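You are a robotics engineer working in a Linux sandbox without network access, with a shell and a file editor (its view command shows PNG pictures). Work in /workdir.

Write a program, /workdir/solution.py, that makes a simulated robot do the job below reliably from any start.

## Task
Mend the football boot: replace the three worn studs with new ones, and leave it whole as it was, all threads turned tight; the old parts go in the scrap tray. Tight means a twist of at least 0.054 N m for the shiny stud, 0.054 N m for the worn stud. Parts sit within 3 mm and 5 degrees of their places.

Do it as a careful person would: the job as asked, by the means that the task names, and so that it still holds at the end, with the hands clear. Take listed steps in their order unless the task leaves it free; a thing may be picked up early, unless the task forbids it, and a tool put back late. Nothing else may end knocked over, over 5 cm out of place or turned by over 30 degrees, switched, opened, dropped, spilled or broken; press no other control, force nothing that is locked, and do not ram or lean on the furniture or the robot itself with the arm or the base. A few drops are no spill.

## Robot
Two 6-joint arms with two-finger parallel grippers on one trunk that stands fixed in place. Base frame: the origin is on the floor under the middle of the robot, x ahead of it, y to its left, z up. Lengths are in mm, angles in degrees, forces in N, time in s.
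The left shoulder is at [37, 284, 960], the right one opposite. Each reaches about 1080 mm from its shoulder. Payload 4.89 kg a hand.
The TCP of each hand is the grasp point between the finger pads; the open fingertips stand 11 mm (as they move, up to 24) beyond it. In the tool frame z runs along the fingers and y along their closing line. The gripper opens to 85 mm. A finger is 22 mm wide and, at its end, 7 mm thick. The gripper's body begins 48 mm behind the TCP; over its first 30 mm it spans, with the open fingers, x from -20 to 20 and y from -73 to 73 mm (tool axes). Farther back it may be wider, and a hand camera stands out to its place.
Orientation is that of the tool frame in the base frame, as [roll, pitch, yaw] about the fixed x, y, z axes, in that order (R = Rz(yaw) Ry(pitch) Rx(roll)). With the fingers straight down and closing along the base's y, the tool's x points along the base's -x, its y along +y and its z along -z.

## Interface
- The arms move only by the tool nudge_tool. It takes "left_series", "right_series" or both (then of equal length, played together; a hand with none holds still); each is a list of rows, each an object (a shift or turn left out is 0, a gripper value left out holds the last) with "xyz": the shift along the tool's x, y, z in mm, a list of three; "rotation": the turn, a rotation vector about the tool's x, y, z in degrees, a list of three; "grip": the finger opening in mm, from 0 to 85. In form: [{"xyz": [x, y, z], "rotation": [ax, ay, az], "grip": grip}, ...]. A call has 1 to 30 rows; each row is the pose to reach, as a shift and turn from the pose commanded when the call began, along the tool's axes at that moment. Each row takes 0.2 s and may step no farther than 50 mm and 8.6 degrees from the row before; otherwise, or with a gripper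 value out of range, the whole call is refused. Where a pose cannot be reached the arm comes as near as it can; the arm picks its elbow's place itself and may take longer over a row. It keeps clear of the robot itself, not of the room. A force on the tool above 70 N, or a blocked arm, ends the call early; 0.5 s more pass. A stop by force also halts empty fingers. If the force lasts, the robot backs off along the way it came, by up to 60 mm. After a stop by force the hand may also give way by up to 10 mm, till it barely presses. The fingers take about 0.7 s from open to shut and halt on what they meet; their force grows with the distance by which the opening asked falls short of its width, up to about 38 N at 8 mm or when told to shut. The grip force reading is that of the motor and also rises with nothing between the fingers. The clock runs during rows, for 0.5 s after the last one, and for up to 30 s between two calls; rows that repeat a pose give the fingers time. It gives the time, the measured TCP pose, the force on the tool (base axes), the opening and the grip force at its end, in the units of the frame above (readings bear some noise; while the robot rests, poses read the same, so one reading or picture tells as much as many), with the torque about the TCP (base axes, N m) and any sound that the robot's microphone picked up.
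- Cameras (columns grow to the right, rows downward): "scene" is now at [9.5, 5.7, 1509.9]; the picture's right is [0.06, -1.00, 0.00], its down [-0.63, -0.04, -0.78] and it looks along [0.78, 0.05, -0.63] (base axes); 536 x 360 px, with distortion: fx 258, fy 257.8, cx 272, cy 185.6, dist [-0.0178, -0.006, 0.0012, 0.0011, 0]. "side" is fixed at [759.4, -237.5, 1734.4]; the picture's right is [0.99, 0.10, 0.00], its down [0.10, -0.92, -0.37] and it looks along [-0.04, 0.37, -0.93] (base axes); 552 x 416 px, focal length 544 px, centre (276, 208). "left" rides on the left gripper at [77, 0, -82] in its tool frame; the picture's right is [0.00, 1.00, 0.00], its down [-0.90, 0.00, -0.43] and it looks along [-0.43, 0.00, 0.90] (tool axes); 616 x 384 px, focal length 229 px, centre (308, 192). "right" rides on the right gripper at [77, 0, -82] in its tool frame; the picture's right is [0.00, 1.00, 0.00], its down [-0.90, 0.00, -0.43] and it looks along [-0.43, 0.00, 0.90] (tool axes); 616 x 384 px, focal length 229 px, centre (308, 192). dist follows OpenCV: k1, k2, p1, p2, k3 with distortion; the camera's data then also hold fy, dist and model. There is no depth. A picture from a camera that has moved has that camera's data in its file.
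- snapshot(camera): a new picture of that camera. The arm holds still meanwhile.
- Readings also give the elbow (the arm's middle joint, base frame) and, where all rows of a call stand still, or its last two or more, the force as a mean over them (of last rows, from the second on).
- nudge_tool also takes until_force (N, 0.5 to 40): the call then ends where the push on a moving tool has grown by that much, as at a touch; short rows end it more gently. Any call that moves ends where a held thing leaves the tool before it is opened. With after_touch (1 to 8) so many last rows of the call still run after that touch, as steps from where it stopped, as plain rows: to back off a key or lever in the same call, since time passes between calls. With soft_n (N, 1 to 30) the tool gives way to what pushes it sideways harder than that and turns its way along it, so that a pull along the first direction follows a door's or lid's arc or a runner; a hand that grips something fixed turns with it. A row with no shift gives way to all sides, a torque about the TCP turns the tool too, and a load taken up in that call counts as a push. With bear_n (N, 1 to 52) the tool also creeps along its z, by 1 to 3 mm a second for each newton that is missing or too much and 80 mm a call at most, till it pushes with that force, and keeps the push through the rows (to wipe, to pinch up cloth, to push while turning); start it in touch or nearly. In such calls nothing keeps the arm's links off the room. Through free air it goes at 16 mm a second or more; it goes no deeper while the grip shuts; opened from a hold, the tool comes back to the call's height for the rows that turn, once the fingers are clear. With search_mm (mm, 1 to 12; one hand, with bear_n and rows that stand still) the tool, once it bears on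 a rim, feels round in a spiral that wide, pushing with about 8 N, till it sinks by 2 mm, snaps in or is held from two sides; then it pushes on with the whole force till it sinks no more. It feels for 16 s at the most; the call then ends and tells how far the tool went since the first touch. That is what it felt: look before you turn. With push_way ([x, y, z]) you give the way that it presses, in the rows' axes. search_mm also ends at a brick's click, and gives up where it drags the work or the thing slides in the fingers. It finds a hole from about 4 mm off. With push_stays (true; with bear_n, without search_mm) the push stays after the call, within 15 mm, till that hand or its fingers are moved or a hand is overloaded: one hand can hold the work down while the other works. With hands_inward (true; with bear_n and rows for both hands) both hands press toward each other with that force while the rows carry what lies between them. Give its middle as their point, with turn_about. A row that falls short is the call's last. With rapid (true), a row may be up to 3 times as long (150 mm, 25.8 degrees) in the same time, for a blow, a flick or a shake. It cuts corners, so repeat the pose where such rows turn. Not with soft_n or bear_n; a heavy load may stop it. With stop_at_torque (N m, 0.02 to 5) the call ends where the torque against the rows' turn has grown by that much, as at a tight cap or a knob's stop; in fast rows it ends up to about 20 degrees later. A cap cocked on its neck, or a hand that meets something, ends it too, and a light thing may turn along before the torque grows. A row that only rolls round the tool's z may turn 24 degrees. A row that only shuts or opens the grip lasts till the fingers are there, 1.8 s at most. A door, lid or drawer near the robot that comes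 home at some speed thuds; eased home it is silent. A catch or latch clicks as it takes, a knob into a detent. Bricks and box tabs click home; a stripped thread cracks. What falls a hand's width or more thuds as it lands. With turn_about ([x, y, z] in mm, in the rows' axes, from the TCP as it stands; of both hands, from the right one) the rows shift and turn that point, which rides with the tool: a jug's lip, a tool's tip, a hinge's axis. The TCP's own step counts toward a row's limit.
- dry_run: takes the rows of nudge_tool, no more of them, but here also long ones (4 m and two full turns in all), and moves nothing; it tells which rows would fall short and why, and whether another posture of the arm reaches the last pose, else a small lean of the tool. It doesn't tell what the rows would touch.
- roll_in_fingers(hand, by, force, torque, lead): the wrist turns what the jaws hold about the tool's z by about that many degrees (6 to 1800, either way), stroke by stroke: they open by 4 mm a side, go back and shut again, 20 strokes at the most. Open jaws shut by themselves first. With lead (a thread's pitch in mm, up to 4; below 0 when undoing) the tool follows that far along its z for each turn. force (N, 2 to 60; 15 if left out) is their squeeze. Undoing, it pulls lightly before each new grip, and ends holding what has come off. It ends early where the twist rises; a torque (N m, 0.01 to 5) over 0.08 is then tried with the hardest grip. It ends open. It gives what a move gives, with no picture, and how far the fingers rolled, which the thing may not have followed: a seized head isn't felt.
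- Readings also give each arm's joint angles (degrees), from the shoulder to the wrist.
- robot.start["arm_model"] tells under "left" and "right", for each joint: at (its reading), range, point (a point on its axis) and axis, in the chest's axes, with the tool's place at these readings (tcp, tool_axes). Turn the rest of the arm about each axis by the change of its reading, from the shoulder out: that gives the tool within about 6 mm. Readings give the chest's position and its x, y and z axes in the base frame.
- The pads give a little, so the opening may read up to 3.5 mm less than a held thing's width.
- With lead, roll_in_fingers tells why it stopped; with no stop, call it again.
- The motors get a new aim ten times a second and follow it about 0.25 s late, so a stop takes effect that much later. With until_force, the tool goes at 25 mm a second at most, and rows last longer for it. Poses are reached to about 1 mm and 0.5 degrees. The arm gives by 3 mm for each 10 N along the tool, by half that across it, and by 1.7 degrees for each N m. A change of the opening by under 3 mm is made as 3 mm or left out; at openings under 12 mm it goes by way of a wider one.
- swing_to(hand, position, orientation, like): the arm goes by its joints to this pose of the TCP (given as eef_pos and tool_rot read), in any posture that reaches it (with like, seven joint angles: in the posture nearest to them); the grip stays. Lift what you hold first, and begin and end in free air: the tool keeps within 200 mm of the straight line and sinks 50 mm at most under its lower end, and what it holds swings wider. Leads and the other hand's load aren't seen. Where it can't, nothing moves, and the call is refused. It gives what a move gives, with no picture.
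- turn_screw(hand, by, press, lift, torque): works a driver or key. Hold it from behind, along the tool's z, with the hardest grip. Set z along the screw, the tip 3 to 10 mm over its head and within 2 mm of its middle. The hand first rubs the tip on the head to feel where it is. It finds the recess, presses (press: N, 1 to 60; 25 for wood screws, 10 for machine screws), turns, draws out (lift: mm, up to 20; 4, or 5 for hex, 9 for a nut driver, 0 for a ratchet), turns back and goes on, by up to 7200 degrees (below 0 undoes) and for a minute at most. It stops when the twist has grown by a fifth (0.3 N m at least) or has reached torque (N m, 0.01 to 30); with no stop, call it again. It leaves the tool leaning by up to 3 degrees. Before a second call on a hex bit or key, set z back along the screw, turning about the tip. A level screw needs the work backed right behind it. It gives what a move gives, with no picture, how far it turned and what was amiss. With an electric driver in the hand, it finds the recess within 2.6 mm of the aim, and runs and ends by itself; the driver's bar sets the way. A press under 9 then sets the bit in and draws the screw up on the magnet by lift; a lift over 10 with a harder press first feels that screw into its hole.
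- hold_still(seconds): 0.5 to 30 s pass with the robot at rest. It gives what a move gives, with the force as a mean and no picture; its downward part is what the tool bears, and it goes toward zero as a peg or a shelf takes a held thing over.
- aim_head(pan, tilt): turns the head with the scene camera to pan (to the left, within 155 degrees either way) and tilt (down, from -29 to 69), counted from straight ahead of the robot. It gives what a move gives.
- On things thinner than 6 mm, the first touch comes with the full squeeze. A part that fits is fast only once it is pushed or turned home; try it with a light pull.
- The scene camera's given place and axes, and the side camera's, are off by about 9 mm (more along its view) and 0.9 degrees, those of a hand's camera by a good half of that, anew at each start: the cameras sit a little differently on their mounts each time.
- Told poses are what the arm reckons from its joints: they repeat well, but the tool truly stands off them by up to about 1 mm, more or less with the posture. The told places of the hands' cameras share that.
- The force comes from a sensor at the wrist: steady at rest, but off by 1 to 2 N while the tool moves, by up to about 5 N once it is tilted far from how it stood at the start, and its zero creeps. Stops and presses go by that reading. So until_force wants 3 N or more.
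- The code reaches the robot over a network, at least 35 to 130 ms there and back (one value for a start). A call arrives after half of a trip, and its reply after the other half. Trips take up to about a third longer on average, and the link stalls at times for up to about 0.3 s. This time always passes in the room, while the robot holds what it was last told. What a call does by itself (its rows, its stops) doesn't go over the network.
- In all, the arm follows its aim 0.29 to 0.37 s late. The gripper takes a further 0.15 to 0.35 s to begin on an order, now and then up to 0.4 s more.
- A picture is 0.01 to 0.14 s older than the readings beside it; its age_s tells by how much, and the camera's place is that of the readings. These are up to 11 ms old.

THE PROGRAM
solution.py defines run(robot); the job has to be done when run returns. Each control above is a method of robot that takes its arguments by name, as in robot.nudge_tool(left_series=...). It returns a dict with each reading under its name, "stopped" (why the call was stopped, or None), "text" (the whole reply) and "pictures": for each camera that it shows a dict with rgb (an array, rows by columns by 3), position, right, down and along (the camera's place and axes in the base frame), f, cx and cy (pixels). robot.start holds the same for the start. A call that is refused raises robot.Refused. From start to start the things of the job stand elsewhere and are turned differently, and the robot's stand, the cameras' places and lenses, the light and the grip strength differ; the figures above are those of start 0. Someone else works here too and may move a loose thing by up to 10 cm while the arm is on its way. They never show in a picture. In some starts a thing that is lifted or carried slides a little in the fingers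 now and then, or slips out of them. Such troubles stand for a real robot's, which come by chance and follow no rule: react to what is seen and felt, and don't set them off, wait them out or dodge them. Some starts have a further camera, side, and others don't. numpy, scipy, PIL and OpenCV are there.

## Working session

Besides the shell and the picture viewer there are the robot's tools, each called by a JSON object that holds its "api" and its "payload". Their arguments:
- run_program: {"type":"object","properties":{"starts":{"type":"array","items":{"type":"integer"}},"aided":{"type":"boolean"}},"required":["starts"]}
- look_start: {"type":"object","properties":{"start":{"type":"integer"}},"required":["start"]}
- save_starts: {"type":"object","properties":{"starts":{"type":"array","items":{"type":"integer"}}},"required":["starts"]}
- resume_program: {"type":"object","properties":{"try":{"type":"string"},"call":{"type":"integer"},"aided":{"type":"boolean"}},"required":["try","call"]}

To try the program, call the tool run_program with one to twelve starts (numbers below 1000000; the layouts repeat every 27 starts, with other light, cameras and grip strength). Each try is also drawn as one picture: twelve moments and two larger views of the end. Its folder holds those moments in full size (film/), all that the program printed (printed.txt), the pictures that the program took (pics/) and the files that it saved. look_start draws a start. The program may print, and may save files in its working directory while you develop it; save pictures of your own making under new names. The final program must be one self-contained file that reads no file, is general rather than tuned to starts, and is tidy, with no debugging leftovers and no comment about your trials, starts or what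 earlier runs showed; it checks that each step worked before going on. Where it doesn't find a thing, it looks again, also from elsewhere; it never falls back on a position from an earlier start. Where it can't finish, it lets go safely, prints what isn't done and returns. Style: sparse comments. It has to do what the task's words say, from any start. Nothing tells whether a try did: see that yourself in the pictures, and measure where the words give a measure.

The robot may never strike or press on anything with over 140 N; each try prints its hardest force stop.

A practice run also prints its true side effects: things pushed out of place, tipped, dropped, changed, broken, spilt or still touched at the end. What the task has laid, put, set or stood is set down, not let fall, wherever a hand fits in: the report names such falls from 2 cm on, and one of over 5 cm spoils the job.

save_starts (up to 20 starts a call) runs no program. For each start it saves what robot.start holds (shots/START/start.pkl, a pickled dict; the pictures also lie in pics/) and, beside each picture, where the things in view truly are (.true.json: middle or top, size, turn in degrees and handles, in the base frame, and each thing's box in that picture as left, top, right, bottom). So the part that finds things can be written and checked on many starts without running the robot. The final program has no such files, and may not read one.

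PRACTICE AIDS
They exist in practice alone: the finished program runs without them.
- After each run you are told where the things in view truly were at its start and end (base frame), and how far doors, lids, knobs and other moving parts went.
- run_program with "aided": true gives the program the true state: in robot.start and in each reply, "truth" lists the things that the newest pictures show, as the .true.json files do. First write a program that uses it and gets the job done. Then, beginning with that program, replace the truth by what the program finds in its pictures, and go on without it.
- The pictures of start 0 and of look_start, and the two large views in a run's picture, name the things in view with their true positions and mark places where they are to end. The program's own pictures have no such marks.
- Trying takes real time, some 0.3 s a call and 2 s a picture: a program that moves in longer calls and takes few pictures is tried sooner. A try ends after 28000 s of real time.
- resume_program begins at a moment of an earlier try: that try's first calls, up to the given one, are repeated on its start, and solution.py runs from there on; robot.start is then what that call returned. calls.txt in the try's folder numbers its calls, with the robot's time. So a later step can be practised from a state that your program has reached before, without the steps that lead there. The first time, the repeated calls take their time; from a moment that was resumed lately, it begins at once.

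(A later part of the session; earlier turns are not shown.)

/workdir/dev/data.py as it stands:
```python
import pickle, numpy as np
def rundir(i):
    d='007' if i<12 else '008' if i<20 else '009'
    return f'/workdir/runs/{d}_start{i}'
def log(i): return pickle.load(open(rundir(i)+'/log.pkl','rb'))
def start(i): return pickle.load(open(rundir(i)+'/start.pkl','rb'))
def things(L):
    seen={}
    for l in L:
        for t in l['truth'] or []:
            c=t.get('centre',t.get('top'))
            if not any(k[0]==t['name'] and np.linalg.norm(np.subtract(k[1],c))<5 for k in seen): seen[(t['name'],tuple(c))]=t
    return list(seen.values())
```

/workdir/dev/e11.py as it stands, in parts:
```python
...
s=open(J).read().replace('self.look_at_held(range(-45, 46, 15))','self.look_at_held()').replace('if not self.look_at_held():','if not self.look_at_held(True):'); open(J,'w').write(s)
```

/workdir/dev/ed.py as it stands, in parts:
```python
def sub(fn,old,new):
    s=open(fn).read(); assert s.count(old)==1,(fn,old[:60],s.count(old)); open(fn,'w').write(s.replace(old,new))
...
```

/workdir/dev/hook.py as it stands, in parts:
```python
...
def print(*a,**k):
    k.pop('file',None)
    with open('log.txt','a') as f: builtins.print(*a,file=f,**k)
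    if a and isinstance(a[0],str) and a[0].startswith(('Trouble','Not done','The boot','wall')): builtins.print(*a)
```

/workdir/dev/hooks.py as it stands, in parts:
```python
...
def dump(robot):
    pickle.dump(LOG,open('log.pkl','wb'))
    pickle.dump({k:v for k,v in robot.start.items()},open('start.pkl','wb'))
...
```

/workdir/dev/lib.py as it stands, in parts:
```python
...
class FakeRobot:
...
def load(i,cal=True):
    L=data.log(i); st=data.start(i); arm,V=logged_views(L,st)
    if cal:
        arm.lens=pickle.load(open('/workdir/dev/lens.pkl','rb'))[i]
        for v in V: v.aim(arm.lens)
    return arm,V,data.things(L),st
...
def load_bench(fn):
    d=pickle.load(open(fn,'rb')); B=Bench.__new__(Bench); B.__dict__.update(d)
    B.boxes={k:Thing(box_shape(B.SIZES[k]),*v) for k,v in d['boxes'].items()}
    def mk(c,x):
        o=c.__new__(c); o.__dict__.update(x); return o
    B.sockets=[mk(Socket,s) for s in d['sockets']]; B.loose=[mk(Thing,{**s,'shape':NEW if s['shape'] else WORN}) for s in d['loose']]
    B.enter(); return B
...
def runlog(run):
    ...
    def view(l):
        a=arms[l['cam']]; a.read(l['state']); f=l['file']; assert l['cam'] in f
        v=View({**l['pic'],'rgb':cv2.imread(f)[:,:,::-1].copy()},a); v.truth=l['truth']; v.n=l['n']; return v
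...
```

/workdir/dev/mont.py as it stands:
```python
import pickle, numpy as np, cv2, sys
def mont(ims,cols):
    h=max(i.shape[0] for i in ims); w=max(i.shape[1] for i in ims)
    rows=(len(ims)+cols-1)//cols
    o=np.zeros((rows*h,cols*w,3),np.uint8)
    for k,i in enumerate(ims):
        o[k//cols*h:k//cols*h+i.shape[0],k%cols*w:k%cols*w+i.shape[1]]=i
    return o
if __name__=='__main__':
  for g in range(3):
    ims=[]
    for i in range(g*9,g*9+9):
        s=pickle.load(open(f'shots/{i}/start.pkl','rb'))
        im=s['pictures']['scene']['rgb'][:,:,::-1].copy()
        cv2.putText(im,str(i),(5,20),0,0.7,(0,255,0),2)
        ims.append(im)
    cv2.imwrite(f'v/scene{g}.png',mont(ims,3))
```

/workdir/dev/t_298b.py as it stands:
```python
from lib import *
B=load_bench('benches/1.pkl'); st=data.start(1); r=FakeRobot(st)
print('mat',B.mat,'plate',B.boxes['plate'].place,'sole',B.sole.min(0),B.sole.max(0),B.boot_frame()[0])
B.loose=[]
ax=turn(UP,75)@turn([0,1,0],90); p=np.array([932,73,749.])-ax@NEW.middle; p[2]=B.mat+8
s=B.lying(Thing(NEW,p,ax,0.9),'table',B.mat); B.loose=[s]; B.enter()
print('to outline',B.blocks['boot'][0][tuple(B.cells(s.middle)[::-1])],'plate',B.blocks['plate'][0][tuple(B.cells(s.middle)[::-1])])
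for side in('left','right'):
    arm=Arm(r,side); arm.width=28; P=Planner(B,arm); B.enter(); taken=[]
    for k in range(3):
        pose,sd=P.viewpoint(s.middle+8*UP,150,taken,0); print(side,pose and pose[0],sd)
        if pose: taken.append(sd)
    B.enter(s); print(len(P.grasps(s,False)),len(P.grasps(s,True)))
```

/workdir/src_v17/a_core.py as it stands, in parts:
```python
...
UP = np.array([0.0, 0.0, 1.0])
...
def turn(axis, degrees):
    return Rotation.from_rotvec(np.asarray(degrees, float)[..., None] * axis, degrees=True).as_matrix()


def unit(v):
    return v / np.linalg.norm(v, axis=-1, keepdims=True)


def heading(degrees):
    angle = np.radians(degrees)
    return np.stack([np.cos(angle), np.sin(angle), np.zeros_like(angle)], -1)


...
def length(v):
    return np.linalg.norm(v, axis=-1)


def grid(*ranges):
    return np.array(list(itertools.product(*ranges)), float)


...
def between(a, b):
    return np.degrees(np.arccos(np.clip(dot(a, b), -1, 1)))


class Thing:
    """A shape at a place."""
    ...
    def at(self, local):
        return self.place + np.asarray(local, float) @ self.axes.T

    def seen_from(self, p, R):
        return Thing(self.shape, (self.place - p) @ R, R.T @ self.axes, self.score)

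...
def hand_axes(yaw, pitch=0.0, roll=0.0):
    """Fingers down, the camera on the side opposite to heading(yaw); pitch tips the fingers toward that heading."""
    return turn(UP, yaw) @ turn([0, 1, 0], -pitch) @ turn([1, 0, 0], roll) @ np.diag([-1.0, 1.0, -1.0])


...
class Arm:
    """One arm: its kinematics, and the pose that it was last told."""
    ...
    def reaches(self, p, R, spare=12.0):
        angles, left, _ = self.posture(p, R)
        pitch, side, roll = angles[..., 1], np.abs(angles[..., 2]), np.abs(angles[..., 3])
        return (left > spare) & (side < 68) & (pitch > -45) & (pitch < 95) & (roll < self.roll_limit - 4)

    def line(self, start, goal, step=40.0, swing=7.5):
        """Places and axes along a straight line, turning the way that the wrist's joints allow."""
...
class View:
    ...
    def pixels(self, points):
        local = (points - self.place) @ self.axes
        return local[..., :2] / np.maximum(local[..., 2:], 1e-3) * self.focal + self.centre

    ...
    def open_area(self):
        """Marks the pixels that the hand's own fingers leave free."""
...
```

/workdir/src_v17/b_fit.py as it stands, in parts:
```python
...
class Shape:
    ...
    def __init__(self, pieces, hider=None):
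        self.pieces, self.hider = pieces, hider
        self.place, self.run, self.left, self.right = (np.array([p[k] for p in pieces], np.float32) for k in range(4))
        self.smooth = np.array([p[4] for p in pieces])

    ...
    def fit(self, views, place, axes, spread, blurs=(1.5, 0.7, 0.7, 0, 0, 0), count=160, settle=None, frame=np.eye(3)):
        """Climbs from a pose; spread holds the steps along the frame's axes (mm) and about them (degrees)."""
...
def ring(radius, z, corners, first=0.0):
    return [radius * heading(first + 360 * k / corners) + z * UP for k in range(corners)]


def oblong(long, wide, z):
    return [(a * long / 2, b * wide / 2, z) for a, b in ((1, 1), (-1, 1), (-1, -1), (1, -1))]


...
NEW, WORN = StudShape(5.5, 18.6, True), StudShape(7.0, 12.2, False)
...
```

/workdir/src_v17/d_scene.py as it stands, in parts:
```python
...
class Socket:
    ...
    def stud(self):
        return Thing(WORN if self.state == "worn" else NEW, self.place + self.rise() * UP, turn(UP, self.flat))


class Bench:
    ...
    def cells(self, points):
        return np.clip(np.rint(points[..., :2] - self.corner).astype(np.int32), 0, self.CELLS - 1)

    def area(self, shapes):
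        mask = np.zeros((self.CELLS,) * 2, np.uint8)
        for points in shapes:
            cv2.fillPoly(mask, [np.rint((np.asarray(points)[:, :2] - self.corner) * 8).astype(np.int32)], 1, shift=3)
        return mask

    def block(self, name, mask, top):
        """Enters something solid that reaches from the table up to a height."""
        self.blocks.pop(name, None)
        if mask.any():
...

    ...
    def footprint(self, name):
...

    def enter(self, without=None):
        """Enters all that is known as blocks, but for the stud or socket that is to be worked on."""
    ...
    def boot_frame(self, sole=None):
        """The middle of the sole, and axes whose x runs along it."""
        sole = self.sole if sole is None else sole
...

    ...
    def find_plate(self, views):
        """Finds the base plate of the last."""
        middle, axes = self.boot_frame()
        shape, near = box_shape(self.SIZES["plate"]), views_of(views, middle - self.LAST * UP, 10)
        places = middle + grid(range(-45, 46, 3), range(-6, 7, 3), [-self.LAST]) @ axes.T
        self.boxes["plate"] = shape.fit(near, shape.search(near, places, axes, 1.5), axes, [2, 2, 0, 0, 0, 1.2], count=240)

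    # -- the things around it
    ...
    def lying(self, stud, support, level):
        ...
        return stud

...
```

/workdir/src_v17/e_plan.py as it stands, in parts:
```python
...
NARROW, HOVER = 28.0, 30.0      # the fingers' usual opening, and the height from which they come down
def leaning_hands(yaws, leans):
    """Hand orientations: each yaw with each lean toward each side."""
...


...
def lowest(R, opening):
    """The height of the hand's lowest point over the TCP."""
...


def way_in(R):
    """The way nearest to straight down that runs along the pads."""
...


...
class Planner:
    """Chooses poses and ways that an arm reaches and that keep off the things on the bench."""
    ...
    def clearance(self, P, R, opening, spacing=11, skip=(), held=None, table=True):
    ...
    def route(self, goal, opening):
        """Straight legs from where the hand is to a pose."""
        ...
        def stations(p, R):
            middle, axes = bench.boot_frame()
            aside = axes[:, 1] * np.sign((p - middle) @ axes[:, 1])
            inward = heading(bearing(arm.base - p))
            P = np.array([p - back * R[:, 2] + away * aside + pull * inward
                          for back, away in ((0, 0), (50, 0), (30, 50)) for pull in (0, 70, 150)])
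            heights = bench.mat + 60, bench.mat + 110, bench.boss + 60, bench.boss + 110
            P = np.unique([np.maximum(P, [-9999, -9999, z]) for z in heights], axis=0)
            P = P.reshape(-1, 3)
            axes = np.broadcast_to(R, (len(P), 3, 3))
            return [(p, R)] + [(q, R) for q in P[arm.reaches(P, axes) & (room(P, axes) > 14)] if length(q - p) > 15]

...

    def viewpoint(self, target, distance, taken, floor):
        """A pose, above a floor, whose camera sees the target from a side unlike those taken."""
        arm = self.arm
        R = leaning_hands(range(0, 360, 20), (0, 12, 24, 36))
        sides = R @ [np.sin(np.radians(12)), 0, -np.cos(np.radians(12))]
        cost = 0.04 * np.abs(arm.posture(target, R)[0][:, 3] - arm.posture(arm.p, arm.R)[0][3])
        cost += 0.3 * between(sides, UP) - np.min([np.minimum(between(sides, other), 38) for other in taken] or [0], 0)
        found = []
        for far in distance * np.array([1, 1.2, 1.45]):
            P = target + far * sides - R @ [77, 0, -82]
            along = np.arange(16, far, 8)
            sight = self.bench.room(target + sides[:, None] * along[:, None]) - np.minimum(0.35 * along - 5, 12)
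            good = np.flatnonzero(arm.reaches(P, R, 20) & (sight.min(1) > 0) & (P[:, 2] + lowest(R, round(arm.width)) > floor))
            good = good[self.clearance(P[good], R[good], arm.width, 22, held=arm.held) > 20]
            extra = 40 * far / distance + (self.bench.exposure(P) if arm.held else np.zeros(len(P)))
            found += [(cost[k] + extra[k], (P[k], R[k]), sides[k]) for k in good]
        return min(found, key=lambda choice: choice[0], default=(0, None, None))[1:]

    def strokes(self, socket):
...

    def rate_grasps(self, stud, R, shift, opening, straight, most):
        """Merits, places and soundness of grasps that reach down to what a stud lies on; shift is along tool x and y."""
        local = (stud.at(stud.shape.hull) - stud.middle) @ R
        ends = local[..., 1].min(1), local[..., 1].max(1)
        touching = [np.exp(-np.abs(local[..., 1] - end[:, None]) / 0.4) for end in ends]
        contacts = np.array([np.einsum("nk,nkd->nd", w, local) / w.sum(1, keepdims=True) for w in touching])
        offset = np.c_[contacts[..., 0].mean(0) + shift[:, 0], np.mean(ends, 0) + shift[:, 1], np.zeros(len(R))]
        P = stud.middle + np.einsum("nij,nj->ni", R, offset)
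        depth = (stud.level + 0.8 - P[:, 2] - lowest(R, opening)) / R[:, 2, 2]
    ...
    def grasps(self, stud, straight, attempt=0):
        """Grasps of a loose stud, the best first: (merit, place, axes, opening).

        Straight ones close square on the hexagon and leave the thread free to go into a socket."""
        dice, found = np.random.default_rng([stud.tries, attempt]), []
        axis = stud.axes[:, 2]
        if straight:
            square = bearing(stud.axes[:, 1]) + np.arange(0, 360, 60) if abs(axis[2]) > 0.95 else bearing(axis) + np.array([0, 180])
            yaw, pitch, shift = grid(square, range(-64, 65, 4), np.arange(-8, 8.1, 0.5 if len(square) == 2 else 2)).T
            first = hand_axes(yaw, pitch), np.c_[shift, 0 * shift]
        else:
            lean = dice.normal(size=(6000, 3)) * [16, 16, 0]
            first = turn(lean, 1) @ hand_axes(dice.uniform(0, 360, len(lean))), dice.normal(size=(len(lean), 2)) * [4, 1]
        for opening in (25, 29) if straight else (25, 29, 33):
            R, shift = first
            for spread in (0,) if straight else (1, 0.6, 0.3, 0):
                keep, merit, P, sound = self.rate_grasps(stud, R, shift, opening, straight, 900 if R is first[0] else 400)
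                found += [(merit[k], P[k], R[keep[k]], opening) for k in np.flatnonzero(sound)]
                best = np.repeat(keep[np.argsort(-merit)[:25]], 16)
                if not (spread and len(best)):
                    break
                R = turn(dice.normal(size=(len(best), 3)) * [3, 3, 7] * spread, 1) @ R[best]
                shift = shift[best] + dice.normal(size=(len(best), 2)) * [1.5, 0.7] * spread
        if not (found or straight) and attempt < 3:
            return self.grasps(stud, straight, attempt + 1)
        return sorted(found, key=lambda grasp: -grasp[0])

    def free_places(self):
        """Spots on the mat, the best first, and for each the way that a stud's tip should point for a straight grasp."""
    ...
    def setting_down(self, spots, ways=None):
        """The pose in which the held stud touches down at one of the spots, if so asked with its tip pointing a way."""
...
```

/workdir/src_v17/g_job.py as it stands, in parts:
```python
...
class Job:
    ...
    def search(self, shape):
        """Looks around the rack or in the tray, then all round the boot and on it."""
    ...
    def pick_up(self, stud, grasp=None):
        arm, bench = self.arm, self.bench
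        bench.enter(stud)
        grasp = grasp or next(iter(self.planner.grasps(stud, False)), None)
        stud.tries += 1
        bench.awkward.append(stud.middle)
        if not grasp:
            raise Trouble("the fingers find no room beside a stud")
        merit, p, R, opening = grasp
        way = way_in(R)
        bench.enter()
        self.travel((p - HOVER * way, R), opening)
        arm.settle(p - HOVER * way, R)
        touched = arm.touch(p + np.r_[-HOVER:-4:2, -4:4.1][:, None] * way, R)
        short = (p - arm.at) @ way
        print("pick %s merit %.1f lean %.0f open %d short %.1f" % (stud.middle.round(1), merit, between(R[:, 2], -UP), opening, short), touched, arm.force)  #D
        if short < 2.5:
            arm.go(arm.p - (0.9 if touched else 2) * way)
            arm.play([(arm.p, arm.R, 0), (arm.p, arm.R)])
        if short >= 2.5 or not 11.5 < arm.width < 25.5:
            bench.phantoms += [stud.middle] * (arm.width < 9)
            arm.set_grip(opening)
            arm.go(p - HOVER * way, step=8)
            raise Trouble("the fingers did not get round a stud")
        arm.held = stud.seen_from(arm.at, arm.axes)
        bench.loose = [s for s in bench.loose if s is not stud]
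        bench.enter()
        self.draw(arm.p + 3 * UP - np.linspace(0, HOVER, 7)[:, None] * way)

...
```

View /workdir/v/m.png

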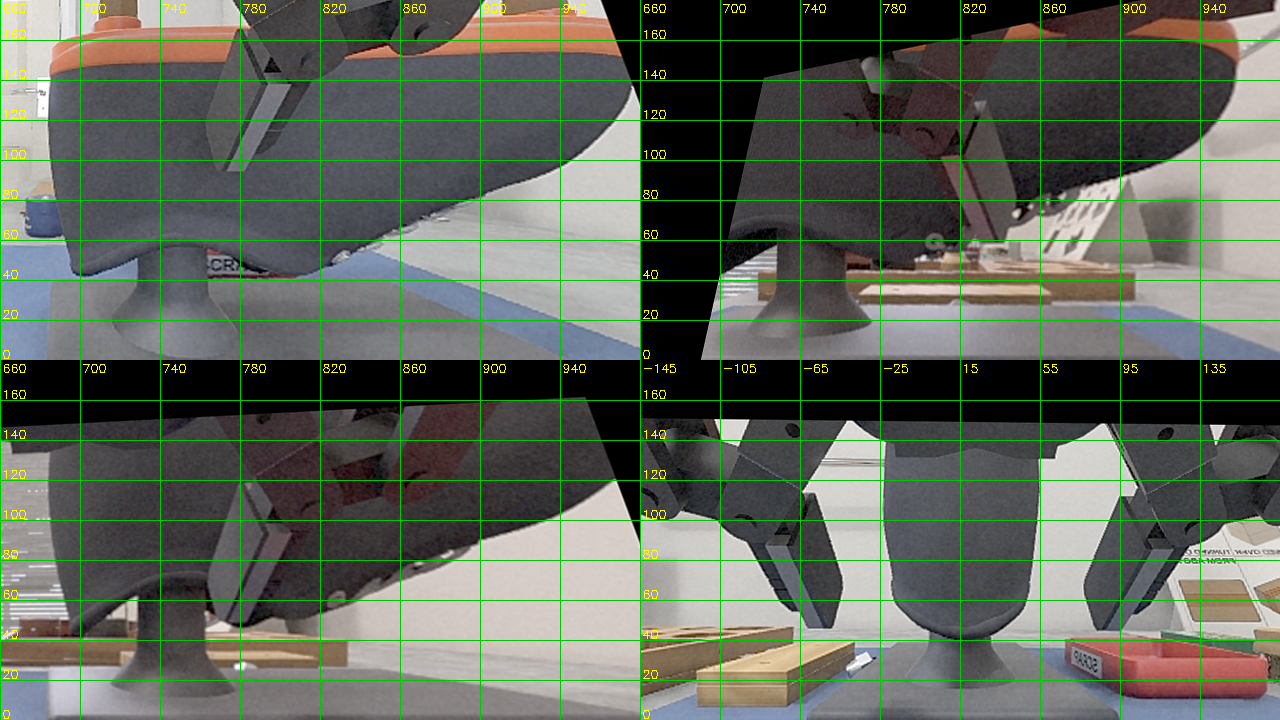

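```bash
cd /workdir/dev && nproc && free -g | head -2 && cat > t_cover.py <<'E'
from lib import *
import multiprocessing as mp
i=int(sys.argv[1]); STEP=int(sys.argv[2]); out=sys.argv[3]
B=load_bench('benches/%d.pkl'%i); st=data.start(i); r=FakeRobot(st); B.loose=[]; B.enter()
mid,axes=B.boot_frame(); post=B.boxes['plate'].place+[-50,0,0]
def one(a):
    x,y,yaw=a; m=np.array([x,y,0.]); B.loose=[]; B.enter()
    ax=turn(UP,yaw)@turn([0,1,0],90); p=m-ax@NEW.middle
    c=B.cells(Thing(NEW,p,ax).at(NEW.hull)); d={k:B.blocks[k][0][c[:,1],c[:,0]] for k in('plate','rack','tray','clutter') if k in B.blocks}
    dm={k:B.blocks[k][0][tuple(B.cells(m)[::-1])] for k in d}
    if length((m-post)[:2])<38 or B.footprint('tray')[tuple(B.cells(m)[::-1])]: return None
    sup,lev='table',B.mat
    for k,h in(('plate',15),('rack',20)):
        if dm[k]<-3: sup,lev=k,B.mat+h
    if any(v.min()<0.5 for k,v in d.items() if k!=sup and not(k=='plate' and sup=='rack')): return None
    p[2]=lev+8; s=B.lying(Thing(NEW,p,ax,0.9),sup,lev); B.loose=[s]; res=[]
    t0=time.time()
    for side in('left','right'):
        arm=Arm(r,side); arm.width=28; P=Planner(B,arm); B.enter(); taken=[]; lvl=0
        for k in range(3):
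            pose,sd=P.viewpoint(s.middle+8*UP,150,taken,0)
            if pose:
                try: P.route(pose,28); taken.append(sd); arm.p,arm.R=pose
                except Trouble: pass
        B.enter(s); G=P.grasps(s,False)
        ok=False
        if G:
            g=G[0]; B.enter()
            try:
                w=g[4] if len(g)>4 else way_in(g[2])
                P.route((g[1]-HOVER*w,g[2]),g[3]); B.loose=[]; B.enter(); arm.held=s.seen_from(g[1],g[2]); arm.p,arm.R=g[1]+3*UP-HOVER*w,g[2]; arm.width=16
                pose=P.setting_down(*P.free_places())
                if pose: P.route((pose[0]+40*UP,pose[1]),16); ok=True
            except Trouble: pass
            B.loose=[s]
        res.append((len(taken)>1,bool(G),ok,between(G[0][2][:,2],-UP) if G else 0))
    return x,y,yaw,sup,res,time.time()-t0
rng=np.random.default_rng(1)
pts=[(x+rng.uniform(-3,3),y+rng.uniform(-3,3),rng.uniform(0,360)) for x in np.arange(660,1001,STEP) for y in mid[1]+np.arange(-100,101,STEP)]
with mp.Pool(int(os.environ.get('NP',4))) as pool: R=[q for q in pool.map(one,pts,1) if q]
pickle.dump(R,open('/tmp/%s.pkl'%out,'wb'))
im=np.full((300*2,400*2,3),255,np.uint8); T=lambda p:(int((p[0]-630)*2),int((mid[1]+150-p[1])*2))
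cv2.polylines(im,[np.array([T(p) for p in B.sole])],True,(0,128,255))
for k,b in B.boxes.items(): cv2.polylines(im,[np.array([T(p) for p in b.at(oblong(*B.SIZES[k]))])],True,(100,100,100))
good=0
for x,y,yaw,sup,res,t in R:
    ok=any(v and o for v,g,o,l in res); good+=ok
    col=(0,170,0) if ok else (255,0,0) if any(o for v,g,o,l in res) else (255,0,255) if any(g for v,g,o,l in res) else (0,0,255)
    h=heading(yaw)*7; cv2.line(im,T([x-h[0],y-h[1]]),T([x+h[0],y+h[1]]),col,7)
cv2.imwrite('/workdir/v/%s.png'%out,im); print(i,'covered',good,'of',len(R),'mean time %.1f max %.1f'%(np.mean([q[-1] for q in R]),max(q[-1] for q in R)))
E
for i in 0 1; do OMP_NUM_THREADS=1 NP=$(nproc) timeout 280 python t_cover.py $i 24 c$i; done; python -c "
import cv2,numpy as np;cv2.imwrite('/workdir/v/m.png',np.hstack([cv2.imread('/workdir/v/c%d.png'%i) for i in (0,1)]))"
```

```text
2
               total        used        free      shared  buff/cache   available
Mem:               3           0           3           0           0           3[ WARN:0@0.015] global loadsave.cpp:275 findDecoder imread_('/workdir/v/c0.png'): can't open/read file: check file path/integrity
[ WARN:0@0.015] global loadsave.cpp:275 findDecoder imread_('/workdir/v/c1.png'): can't open/read file: check file path/integrity
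Traceback (most recent call last):
  File "<string>", line 2, in <module>
    import cv2,numpy as np;cv2.imwrite('/workdir/v/m.png',np.hstack([cv2.imread('/workdir/v/c%d.png'%i) for i in (0,1)]))
                           ~~~~~~~~~~~^^^^^^^^^^^^^^^^^^^^^^^^^^^^^^^^^^^^^^^^^^^^^^^^^^^^^^^^^^^^^^^^^^^^^^^^^^^^^^^^^^^
cv2.error: OpenCV(4.12.0) :-1: error: (-5:Bad argument) in function 'imwrite'
> Overload resolution failed:
>  - img data type = object is not supported
>  - Expected Ptr<cv::UMat> for argument 'img'
```

```bash
cd /workdir/dev && (OMP_NUM_THREADS=1 NP=2 nohup python t_cover.py 1 30 old1 > /tmp/old1.txt 2>&1 &) ; grep -n "way_in\|def room\|def block\|\"boot\"\|\.blocks" ../src/*.py; cat ed.py
```

```text
../src/d_scene.py:64:        self.blocks, self.boxes = {}, {}
../src/d_scene.py:116:    def block(self, name, mask, top):
../src/d_scene.py:118:        self.blocks.pop(name, None)
../src/d_scene.py:121:            self.blocks[name] = (np.minimum(outside, 999) - np.clip(inside - 1, 0, 999), np.float32(top))
../src/d_scene.py:123:    def room(self, points, skip=()):
../src/d_scene.py:127:        for name, (distance, top) in self.blocks.items():
../src/d_scene.py:148:        self.block("boot", self.area([self.sole]), self.boss - self.BOSS)
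../src/d_scene.py:155:        self.blocks = {name: block for name, block in self.blocks.items() if not name.startswith("loose")}
../src/d_scene.py:164:        taken = sum(self.footprint(name) for name in self.SIZES) + (self.blocks.get("clutter", [1])[0] <= 0)
../src/d_scene.py:168:        levels["boot"] = (self.boss - self.BOSS, self.area([self.sole]) > studs)
../src/d_scene.py:309:            if not (area & near).any() or (name == "boot") != (place[2] > self.boss - 50):
../src/e_plan.py:24:def way_in(R):
../src/e_plan.py:120:            good &= self.clearance(P, R, NARROW, 5.5, ("boot",)) > 2
../src/e_plan.py:163:        back, lifted = P - HOVER * way_in(R), P + HOVER * UP
../src/g_job.py:246:        ease += 25 * min(stud.score, 0.8) + 15 * (stud.support == "boot") - 3 * stud.tries
../src/g_job.py:287:        way = way_in(R)
../src/g_job.py:319:        arm.go(arm.p - HOVER * way_in(R), step=6)
../src/g_job.py:342:                bench.blocks.pop("scrapped", None)
def sub(fn,old,new):
    s=open(fn).read(); assert s.count(old)==1,(fn,old[:60],s.count(old)); open(fn,'w').write(s.replace(old,new))
def span(fn,a,b,new):
    s=open(fn).read(); assert s.count(a)==1,(fn,a,s.count(a)); i=s.index(a); j=s.index(b,i) if b else len(s); open(fn,'w').write(s[:i]+new+s[j:])
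A,B,C,D,P,T,J=('/workdir/src/'+n+'.py' for n in 'a_core b_fit c_calib d_scene e_plan f_turn g_job'.split())
```

```bash
cd /workdir/dev && sleep 200; cat /tmp/old1.txt; sed -n 52,172p ../src/d_scene.py
```

```text
1 covered 46 of 75 mean time 4.5 max 8.0
        return Thing(WORN if self.state == "worn" else NEW, self.place + self.rise() * UP, turn(UP, self.flat))


class Bench:
    """What stands on the table, as a plan in millimetre cells, and how much room it leaves."""
    CELLS = 700
    SIZES = {"plate": (220, 120, 15), "rack": (140, 50, 20), "tray": (120, 90, 25)}
    BOSS, TRAY_FLOOR, LAST = 4.0, 4.0, 160.8      # heights: a socket's rim, the tray's floor, the rims over the mat

    def __init__(self, middle):
        self.corner = np.round(middle[:2]) - self.CELLS / 2
        self.boss = middle[2]
        self.blocks, self.boxes = {}, {}
        self.sole = self.mat_area = self.brink = None
        self.sockets, self.loose, self.scrapped = [], [], []
        self.awkward, self.phantoms = [], []      # places where a grasp was tried; where a stud was seen wrongly
        self.bar = 0.57                           # the score from which a fit may be a stud

    @property
    def mat(self):
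        return self.boss - self.LAST

    def plan(self, view, image, z, cell=1):
        """An image of a view laid onto the level plane at z."""
        lens = np.array([[view.focal[0], 0, view.centre[0]], [0, view.focal[1], view.centre[1]], [0, 0, 1]])
        to_view = lens @ view.axes.T @ np.column_stack([[cell, 0, 0], [0, cell, 0], np.r_[self.corner, z] - view.place])
        count = self.CELLS // cell
        laid = cv2.warpPerspective(image, to_view, (count, count), flags=cv2.INTER_LINEAR | cv2.WARP_INVERSE_MAP)
        laid[np.add.outer(to_view[2, 1] * np.arange(count), to_view[2, 0] * np.arange(count)) + to_view[2, 2] < 20] = 0
        return laid

    def unhidden(self, view, z):
        """The pixels in which neither the fingers nor the boot hide the level z."""
        free = view.open_area().astype(np.uint8) * 255
        if self.sole is not None and z < self.boss - 30:
            boot = np.vstack([self.sole[::8] + UP * rise for rise in (15, -75)])
            boot = boot[(boot - view.place) @ view.axes[:, 2] > 10]
            if len(boot):
                cv2.fillConvexPoly(free, cv2.convexHull(view.pixels(boot).astype(np.int32)), 0)
        return free

    def seeing(self, views, point, most):
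        return [v for v in views_of(views, point, len(views))
                if self.unhidden(v, point[2])[tuple(np.rint(v.pixels(point)).astype(int)[::-1])]][:most]

    def mosaic(self, views, z):
        """The level z from above, as the median of the views, and how many of them see each cell."""
        seen = np.array([self.plan(v, self.unhidden(v, z), z) == 255 for v in views])
        stack = np.array([self.plan(v, v.rgb, z) for v in views])
        stack[~seen] = 255
        count = seen.sum(0)
        return np.take_along_axis(np.sort(stack, 0), (np.maximum(count - 1, 0) // 2)[None, ..., None], 0)[0], count

    # -- room

    def cells(self, points):
        return np.clip(np.rint(points[..., :2] - self.corner).astype(np.int32), 0, self.CELLS - 1)

    def area(self, shapes):
        mask = np.zeros((self.CELLS,) * 2, np.uint8)
        for points in shapes:
            cv2.fillPoly(mask, [np.rint((np.asarray(points)[:, :2] - self.corner) * 8).astype(np.int32)], 1, shift=3)
        return mask

    def block(self, name, mask, top):
        """Enters something solid that reaches from the table up to a height."""
        self.blocks.pop(name, None)
        if mask.any():
            outside, inside = (cv2.distanceTransform(m.astype(np.uint8), cv2.DIST_L2, 5) for m in (mask == 0, mask > 0))
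            self.blocks[name] = (np.minimum(outside, 999) - np.clip(inside - 1, 0, 999), np.float32(top))

    def room(self, points, skip=()):
        """How far points are from the nearest solid thing, up to 60 mm; the table is not counted."""
        cells, heights = self.cells(points).reshape(-1, 2), points[..., 2].astype(np.float32).ravel()
        index, least = cells[:, 1] * self.CELLS + cells[:, 0], np.full(len(heights), 60, np.float32)
        for name, (distance, top) in self.blocks.items():
            if name not in skip:
                low = np.flatnonzero(heights < top + 60)
                beside, above = distance.ravel()[index[low]], heights[low] - top
                apart = np.where((beside > 0) & (above > 0), np.sqrt(beside ** 2 + above ** 2), np.maximum(beside, above))
                least[low] = np.minimum(least[low], apart)
        return least.reshape(points.shape[:-1])

    def exposure(self, points):
        """How far points are outside the part of the mat on which a stud that slipped would stay."""
        cells = self.cells(points)
        return self.brink[cells[..., 1], cells[..., 0]]

    def footprint(self, name):
        return self.area([self.boxes[name].at(oblong(*self.SIZES[name]))] if name in self.boxes else [])

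    def enter(self, without=None):
        """Enters all that is known as blocks, but for the stud or socket that is to be worked on."""
        for name, size in self.SIZES.items():
            mask = self.footprint(name)
            self.block(name, mask - cv2.erode(mask, disc(7)) if name == "tray" else mask, self.mat + size[2])
        self.block("boot", self.area([self.sole]), self.boss - self.BOSS)
        others = [s for s in self.sockets if s is not without]
        self.block("bosses", self.area([s.place + ring(10.5, 0, 12) for s in others]), self.boss)
        for state, top in (("worn", WORN.height), ("sound", NEW.height), ("started", NEW.height + THREAD)):
            self.block(state, self.area([s.place + ring(9.3, 0, 12) for s in others if s.state == state]), self.boss + top)
        scrapped = [self.boxes["tray"].at(place + np.array(ring(12, 0, 12))) for place in self.scrapped]
        self.block("scrapped", self.area(scrapped), self.mat + self.TRAY_FLOOR + FLATS)
        self.blocks = {name: block for name, block in self.blocks.items() if not name.startswith("loose")}
        for k, stud in enumerate(s for s in self.loose if s is not without):
            parts = [stud.at(part).astype(np.float32) for part in stud.shape.parts]
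            self.block("loose %d" % k, self.area([cv2.convexHull(part[:, :2].copy())[:, 0] for part in parts]), np.vstack(parts)[:, 2].max())

    def supports(self):
        """The levels on which a stud may lie, by name, each with its area."""
        levels = {name: (self.mat + rise, cv2.erode(self.footprint(name), disc(rim)) > 0) for name, rise, rim in
                  (("plate", self.SIZES["plate"][2], 1), ("rack", self.SIZES["rack"][2], 1), ("tray", self.TRAY_FLOOR, 8))}
        taken = sum(self.footprint(name) for name in self.SIZES) + (self.blocks.get("clutter", [1])[0] <= 0)
        around = cv2.distanceTransform(1 - self.mat_area, cv2.DIST_L2, 5) < 110
        levels["table"] = (self.mat, around & (cv2.dilate(taken.astype(np.uint8), disc(4)) == 0))
        studs = self.area([s.place + ring(15, 0, 12) for s in self.sockets if s.state != "empty"])
        levels["boot"] = (self.boss - self.BOSS, self.area([self.sole]) > studs)
        return levels

    # -- the boot
```

```bash
cd /workdir/dev && cat > e13.py <<'E'
from ed import *
sub(D,'''the rims over the mat

''','''the rims over the mat
    UNDERSIDE = (10, 65, 105, 145, 160), (38, 64, 81, 100, 120)     # from the plate's middle toward the toe; height

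''')
sub(D,'''            boot = np.vstack([self.sole[::8] + UP * rise for rise in (15, -75)])
''','''            outline = self.sole[::8]
            boot = np.vstack([outline + 15 * UP, np.c_[outline[:, :2], self.underside(outline)]])
''')
sub(D,'''    def room(self, points, skip=()):''','''    def underside(self, points):
        """Up to what height there is room under the boot, which hangs over the plate."""
        if "plate" not in self.boxes:
            return np.zeros(len(points))
        plate = self.boxes["plate"]
        return self.mat + np.interp((points - plate.place) @ plate.axes[:, 0], *self.UNDERSIDE)

    def room(self, points, skip=()):''')
sub(D,'''heights[low] - top
''','''heights[low] - top
                if name == "boot":
                    above = np.maximum(above, 0.9 * (self.underside(points.reshape(-1, 3)[low]) - heights[low]))
''')
sub(D,'''        others = [s for s in self.sockets if s is not without]
''','''        if "plate" in self.boxes:
            self.block("post", self.area([self.boxes["plate"].at(ring(29, 0, 16)) - 50 * self.boxes["plate"].axes[:, 0]]), self.mat + 45)
        others = [s for s in self.sockets if s is not without]
''')
sub(D,'''        """Finds the base plate of the last."""''','''        """Finds the base plate of the last; it lies nearer to the heel, and its x is turned toward the toe."""''')
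sub(D,'''        self.boxes["plate"] = shape.fit(near, shape.search(near, places, axes, 1.5), axes, [2, 2, 0, 0, 0, 1.2], count=240)
''','''        place = shape.search(near, places, axes, 1.5)
        axes = axes @ turn(UP, 180 * ((place - middle) @ axes[:, 0] > 0))
        self.boxes["plate"] = shape.fit(near, place, axes, [2, 2, 0, 0, 0, 1.2], count=240)
''')
sub(P,'''    def viewpoint(self, target, distance, taken, floor):''','''    def viewpoint(self, target, distance, taken, floor, leans=(0, 12, 24, 36)):''')
sub(P,'''leaning_hands(range(0, 360, 20), (0, 12, 24, 36))''','''leaning_hands(range(0, 360, 20), leans)''')
sub(P,'''        return min(found, key=lambda choice: choice[0], default=(0, None, None))[1:]
''','''        if not found and max(leans) < 60:
            return self.viewpoint(target, distance, taken, floor, (48, 60, 72))
        return min(found, key=lambda choice: choice[0], default=(0, None, None))[1:]
''')
sub(P,'''    def rate_grasps(self, stud, R, shift, opening, straight, most):''','''    def rate_grasps(self, stud, R, shift, opening, straight, low, most):''')
sub(P,'''        back, lifted = P - HOVER * way_in(R), P + HOVER * UP
''','''        back, lifted = P - HOVER * way_in(R, low), P + HOVER * UP
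''')
sub(P,'''def way_in(R):
    """The way nearest to straight down that runs along the pads."""
    return unit(''','''def way_in(R, low=False):
    """The way nearest to straight down that runs along the pads; under something low, the way the fingers point."""
    return R[..., 2] if low else unit(''')
sub(P,'''(merit, place, axes, opening).''','''(merit, place, axes, opening, way in).''')
sub(P,'''leave the thread free to go into a socket."""''','''leave the thread free to go into a socket.
        Others come from above, or else low from the side."""''')
sub(P,'''        axis = stud.axes[:, 2]
        if straight:''','''        axis, low = stud.axes[:, 2], attempt > 1
        if straight:''')
sub(P,'''            lean = dice.normal(size=(6000, 3)) * [16, 16, 0]
            first = turn(lean, 1) @ hand_axes(dice.uniform(0, 360, len(lean))), dice.normal(size=(len(lean), 2)) * [4, 1]
''','''            lean = dice.normal(size=(6000, 3)) * [1, 1, 0] * (6 if low else 16)
            pitch = low * dice.choice([-1, 1], len(lean)) * (18 * attempt + dice.uniform(-14, 4, len(lean)))
            first = turn(lean, 1) @ hand_axes(dice.uniform(0, 360, len(lean)), pitch), dice.normal(size=(len(lean), 2)) * [4, 1]
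''')
sub(P,'''opening, straight, 900 if''','''opening, straight, low, 900 if''')
sub(P,'''R[keep[k]], opening) for''','''R[keep[k]], opening, way_in(R[keep[k]], low)) for''')
sub(P,'''and attempt < 3:''','''and attempt < 4:''')
sub(P,'''((0, 0), (50, 0), (30, 50))''','''((0, 0), (50, 0), (30, 50), (100, 0))''')
sub(J,'''        merit, p, R, opening = grasp
''','''        _, p, R, opening, way = grasp
''')
sub(J,'''        way = way_in(R)
''','')
sub(B,'''self.pieces, self.hider = pieces, hider''','''self.hider = hider''')
E
python e13.py; grep -n "merit" ../src/g_job.py; grep -n "pieces" *.py | head -3; OMP_NUM_THREADS=1 python t_298b.py;  OMP_NUM_THREADS=1 NP=2 timeout 500 python t_cover.py 1 30 new1;  python -c "
import cv2,numpy as np;cv2.imwrite('/workdir/v/m.png',np.hstack([cv2.imread('/workdir/v/%s.png'%i) for i in ('old1','new1')]))"
```

```text
292:        print("pick %s merit %.1f lean %.0f open %d short %.1f" % (stud.middle.round(1), merit, between(R[:, 2], -UP), opening, short), touched, arm.force)  #D
359:            merit, plan = self.stroke_plan(arm, socket)
363:                merit -= 0 if planner.setting_down(planner.tray_places()[:3]) else 500
365:            choices += [(merit + 40 * (arm is self.arm), arm)] if plan else []
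e13.py:73:sub(B,'''self.pieces, self.hider = pieces, hider''','''self.hider = hider''')
final_v17.py:320:    """Short pieces of a thing's edges: place, direction times length, and the normals of the two faces that meet."""
final_v17.py:322:    def __init__(self, pieces, hider=None):
mat 741.0997431800552 plate [795.84 115.39 741.1 ] sole [687.   64.  897.9] [950.  163.  897.9] [821.63 112.02 901.9 ]
to outline 11.984499 plate 26.0
left [963.78 186.23 822.47] [-0.21  0.85  0.49]
left [963.78 186.23 822.47] [-0.21  0.85  0.49]
left [963.78 186.23 822.47] [-0.21  0.85  0.49]
0 0
right [938.07   4.17 796.  ] [-0.4  -0.34  0.85]
right [894.79   8.55 826.94] [-0.1  -0.18  0.98]
right [907.66  12.67 874.88] [ 0.16 -0.68  0.71]
1 0
1 covered 55 of 75 mean time 7.1 max 12.8
```

View /workdir/v/m.png

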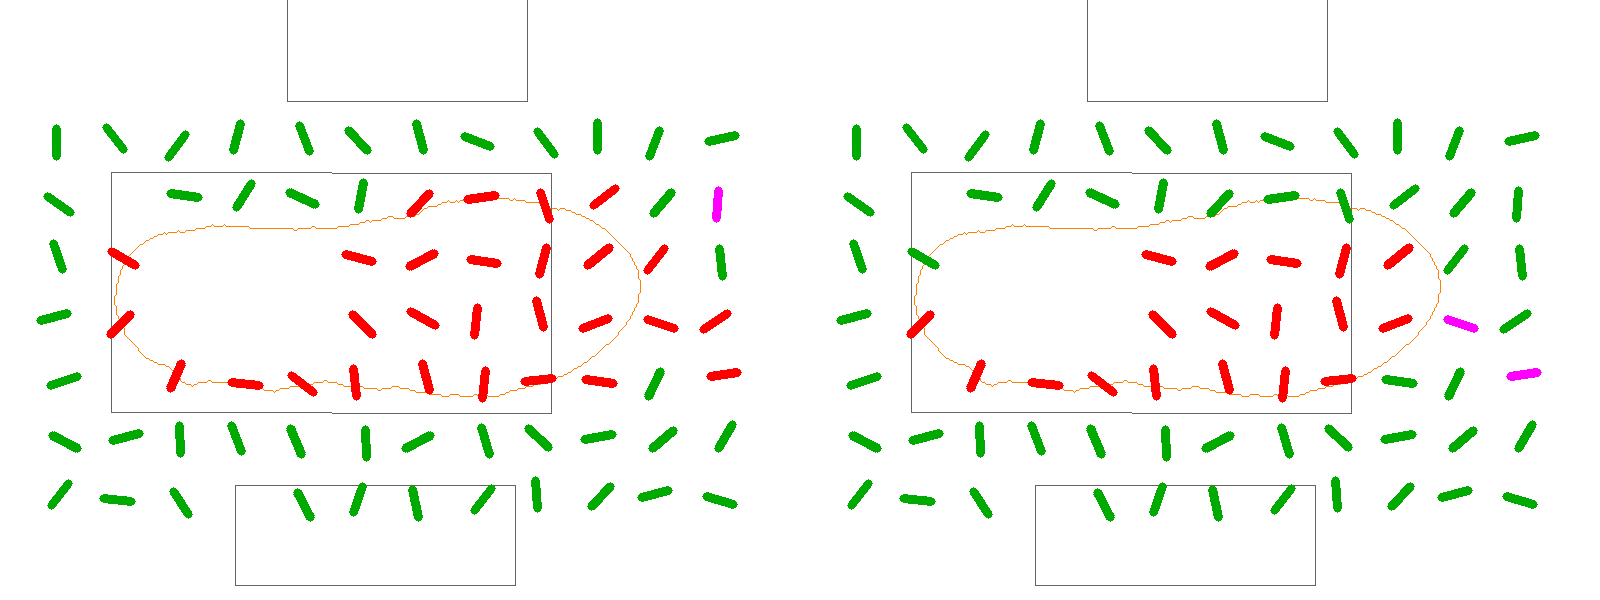

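```bash
cd /workdir/dev && sed -i 's/merit %.1f lean/lean/; s/stud.middle.round(1), merit, between(R/stud.middle.round(1), between(R/' ../src/g_job.py && cat > t_under.py <<'E'
from lib import *
B=load_bench('benches/%s.pkl'%sys.argv[1]); st=data.start(int(sys.argv[1])); r=FakeRobot(st); B.loose=[]; B.enter()
m=np.array([float(sys.argv[2]),float(sys.argv[3]),B.mat+15+8])
for side in('left','right'):
    arm=Arm(r,side); P=Planner(B,arm); print(side)
    for pitch in (-84,-78,-72,-66,-60,-54,-48,-40,40,48,54,60,66,72):
        yaws=np.arange(0,360,15.); R=hand_axes(yaws+180*(pitch<0),pitch+0*yaws)
        p=np.tile(m,(len(R),1)); depth=(B.mat+15.8-p[:,2]-lowest(R,29))/R[:,2,2]; p=p+depth[:,None]*R[:,:,2]
        c=P.clearance(p,R,29,6,('plate',),table=False); ok=arm.reaches(p,R)
        if pitch==-84: print('    ',' '.join('%4d'%y for y in yaws))
        print('%4d'%pitch,' '.join('%4d'%x if o else '   .' for x,o in zip(c,ok)),' depth %.0f'%depth[0])
E
OMP_NUM_THREADS=1 python t_under.py 1 850 100
```

```text
left
        0   15   30   45   60   75   90  105  120  135  150  165  180  195  210  225  240  255  270  285  300  315  330  345
 -84    . -128    .    .    .    .    .    .    .    .    .    .    .    .    .    .    .    .    .    .    .    .    .    .  depth -365
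 -78    .  -94  -80    .    .    .    .    .    .    .    .    .    .    .    .    .    .    .    .    .    .  -91    .    .  depth -139
 -72    .  -57  -41  -52    .    .    .    .    .    .    .    .    .    .    .    .    .    .    .    .  -96  -54    .    .  depth -63
 -66    .  -38  -38  -48  -55    .    .    .    .    .    .    .    .    .    .    .    .   -8  -11  -16  -73  -59  -37    .  depth -31
 -60  -66  -38  -39  -65  -81    .    .    .    .    .    .    .    .    .    .    .    .  -14  -16  -22  -25  -36  -38    .  depth -28
 -54  -67  -40  -38  -82  -93  -14    .    .    .    .    .    .    .    .    .    .    .  -16  -17  -27  -31  -39  -37    .  depth -27
 -48  -67  -44  -39  -84  -64  -19    .    .    .    .    .    .    .    .    .    .  -18  -19  -23  -30  -38  -38  -39    .  depth -25
 -40  -69  -48  -39  -64  -32  -21    .    .    .    .    .    .    .    .    .    .  -31  -25  -28  -32  -37  -40  -45    .  depth -24
  40  -69  -48  -39  -64  -32  -21    .    .    .    .    .    .    .    .    .    .  -33  -27  -28  -32  -37  -40  -45  -64  depth -24
  48  -67  -44  -39  -84  -64  -19    .    .    .    .    .    .    .    .    .    .  -27  -23  -23  -30  -38  -38  -39  -62  depth -25
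  54  -67  -40  -38  -82  -93  -14    .    .    .    .    .    .    .    .    .    .    .  -14  -17  -27  -31  -39  -37  -59  depth -27
  60  -58  -39  -38  -30  -36    .    .    .    .    .    .    .    .    .    .    .    .   -6   -9  -13  -22  -36  -38  -49  depth -54
  66  -38  -35  -17    2  -23    .    .    .    .    .    .    .    .    .    .    .    .    0   -3   -6   -2  -17  -35  -37  depth -100
  72  -21   -2   21    .    .    .    .    .    .    .    .    .    .    .    .    .    .    .  -14    .   -6   19    5  -19  depth -176
right
        0   15   30   45   60   75   90  105  120  135  150  165  180  195  210  225  240  255  270  285  300  315  330  345
 -84    .    .    .    .    .    .    .    .    .    .    .    .    .    .    .    .    .    .    .    .    .    .    .    .  depth -365
 -78  -96    .    .    . -132    .    .    .    .    .    .    .    .    .    .    .    .    .    .    .    .    .    .  -87  depth -139
 -72  -59    .    . -146 -176 -208    .    .    .    .    .    .    .    .    .    .    .    .    .    .    .    .  -33  -48  depth -63
 -66  -64    .    . -144 -188 -160  -90  -20    .    .    .    .    .    .    .    .    .    .    .    .    .    .  -37  -55  depth -31
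 -60  -66    .    . -139 -126  -95  -32   -8    .    .    .    .    .    .    .    .    .    .    .    .    .    .  -38  -58  depth -28
 -54  -67    .    .  -81  -66  -35   -7   -8    .    .    .    .    .    .    .    .    .    .    .    .    .    .  -37  -59  depth -27
 -48  -67    .    .  -39  -29  -19   -9   -8    .    .    .    .    .    .    .    .    .    .    .    .    .    .  -39  -62  depth -25
 -40  -69  -48    .  -39  -32  -21  -14  -14    .    .    .    .    .    .    .    .    .    .    .    .    .    .  -45  -64  depth -24
  40  -69  -48  -39  -39  -32  -21  -14  -15    .    .    .    .    .    .    .    .    .    .    .    .    .    .  -45  -64  depth -24
  48  -67  -44  -39  -39  -29  -19   -9   -8    .    .    .    .    .    .    .    .    .    .    .    .    .    .  -39  -62  depth -25
  54  -67  -84  -87  -81  -66  -35   -7   -8    .    .    .    .    .    .    .    .    .    .    .    .    .    .  -37  -59  depth -27
  60  -58  -52  -78 -113  -99  -65   -3   -2    .    .    .    .    .    .    .    .    .    .    .    .    .    .  -38  -49  depth -54
  66  -38  -35  -46  -48 -120  -91  -29  -29    .    .    .    .    .    .    .    .    .    .    .    .    .    .  -35  -37  depth -100
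  72  -21   -2  -59  -77  -60 -109    .    .    .    .    .    .    .    .    .    .    .    .    .    .    .    .    .  -19  depth -176
```

```bash
cd /workdir/dev && cat > t_carve.py <<'E'
from lib import *
X,Y,Z=np.arange(-140,141,10.),np.arange(-64,65,2.),np.arange(16,161,2.)
G=grid(X,Y,Z); seen=np.zeros(len(G)); light=np.zeros(len(G)); nv=0
runs_=[os.path.basename(d) for d in sorted(glob.glob('/workdir/runs/017_*')+glob.glob('/workdir/runs/020_*'))]+['022_start0']
for run in runs_:
    i=int(run.split('start')[1])%27
    c=np.array([t for t in data.things(data.log(i)) if t['name']=='football boot'][0]['centre']); c[2]=741
    try: L,view=runlog(run)
    except Exception as e: print(run,e); continue
    for l in L:
        if l['cam']=='scene' or l['pic']['position'][2]>960: continue
        v=view(l); P=G+c; px=v.pixels(P); ok=((P-v.place)@v.axes[:,2]>30)&(px>3).all(1)&(px<[612,380]).all(1)
        x,y=np.rint(px[ok]).astype(int).T
        rgb=cv2.blur(v.rgb,(3,3)); hsv=cv2.cvtColor(rgb,cv2.COLOR_RGB2HSV)
        orange=(hsv[...,0]>3)&(hsv[...,0]<14)&(hsv[...,1]>110)
        lit=((hsv[...,2]>110)|((hsv[...,1]>90)&(hsv[...,2]>55)))&~orange
        o=v.open_area()[y,x]; idx=np.flatnonzero(ok)
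        seen[idx]+=o; light[idx]+=o&lit[y,x]; nv+=1
print(nv); pickle.dump((X,Y,Z,seen,light),open('/tmp/carve.pkl','wb'))
E
OMP_NUM_THREADS=1 timeout 550 python t_carve.py; cat > t_carve2.py <<'E'
from lib import *
X,Y,Z,seen,light=pickle.load(open('/tmp/carve.pkl','rb'))
F=(light/np.maximum(seen,1)).reshape(len(X),len(Y),len(Z)); ims=[]
for k in range(0,len(X),2):
    im=cv2.applyColorMap(np.clip(F[k].T[::-1]*255/0.12,0,255).astype(np.uint8),cv2.COLORMAP_VIRIDIS); im=cv2.resize(im,None,fx=4,fy=4,interpolation=cv2.INTER_NEAREST)
    for z in range(20,161,20): cv2.line(im,(0,(160-z)*2+2),(260,(160-z)*2+2),(255,255,255),1); cv2.putText(im,str(z),(0,(160-z)*2),0,0.35,(0,0,0))
    for y in range(-60,61,20): cv2.line(im,((y+64)*2+2,0),((y+64)*2+2,300),(255,255,255),1)
    cv2.putText(im,'x=%d'%(818+X[k]),(100,16),0,0.55,(0,0,255),2); ims.append(im)
cv2.imwrite('/workdir/v/m.png',mont(ims,5))
E
OMP_NUM_THREADS=1 python t_carve2.py
```

```text
858
```

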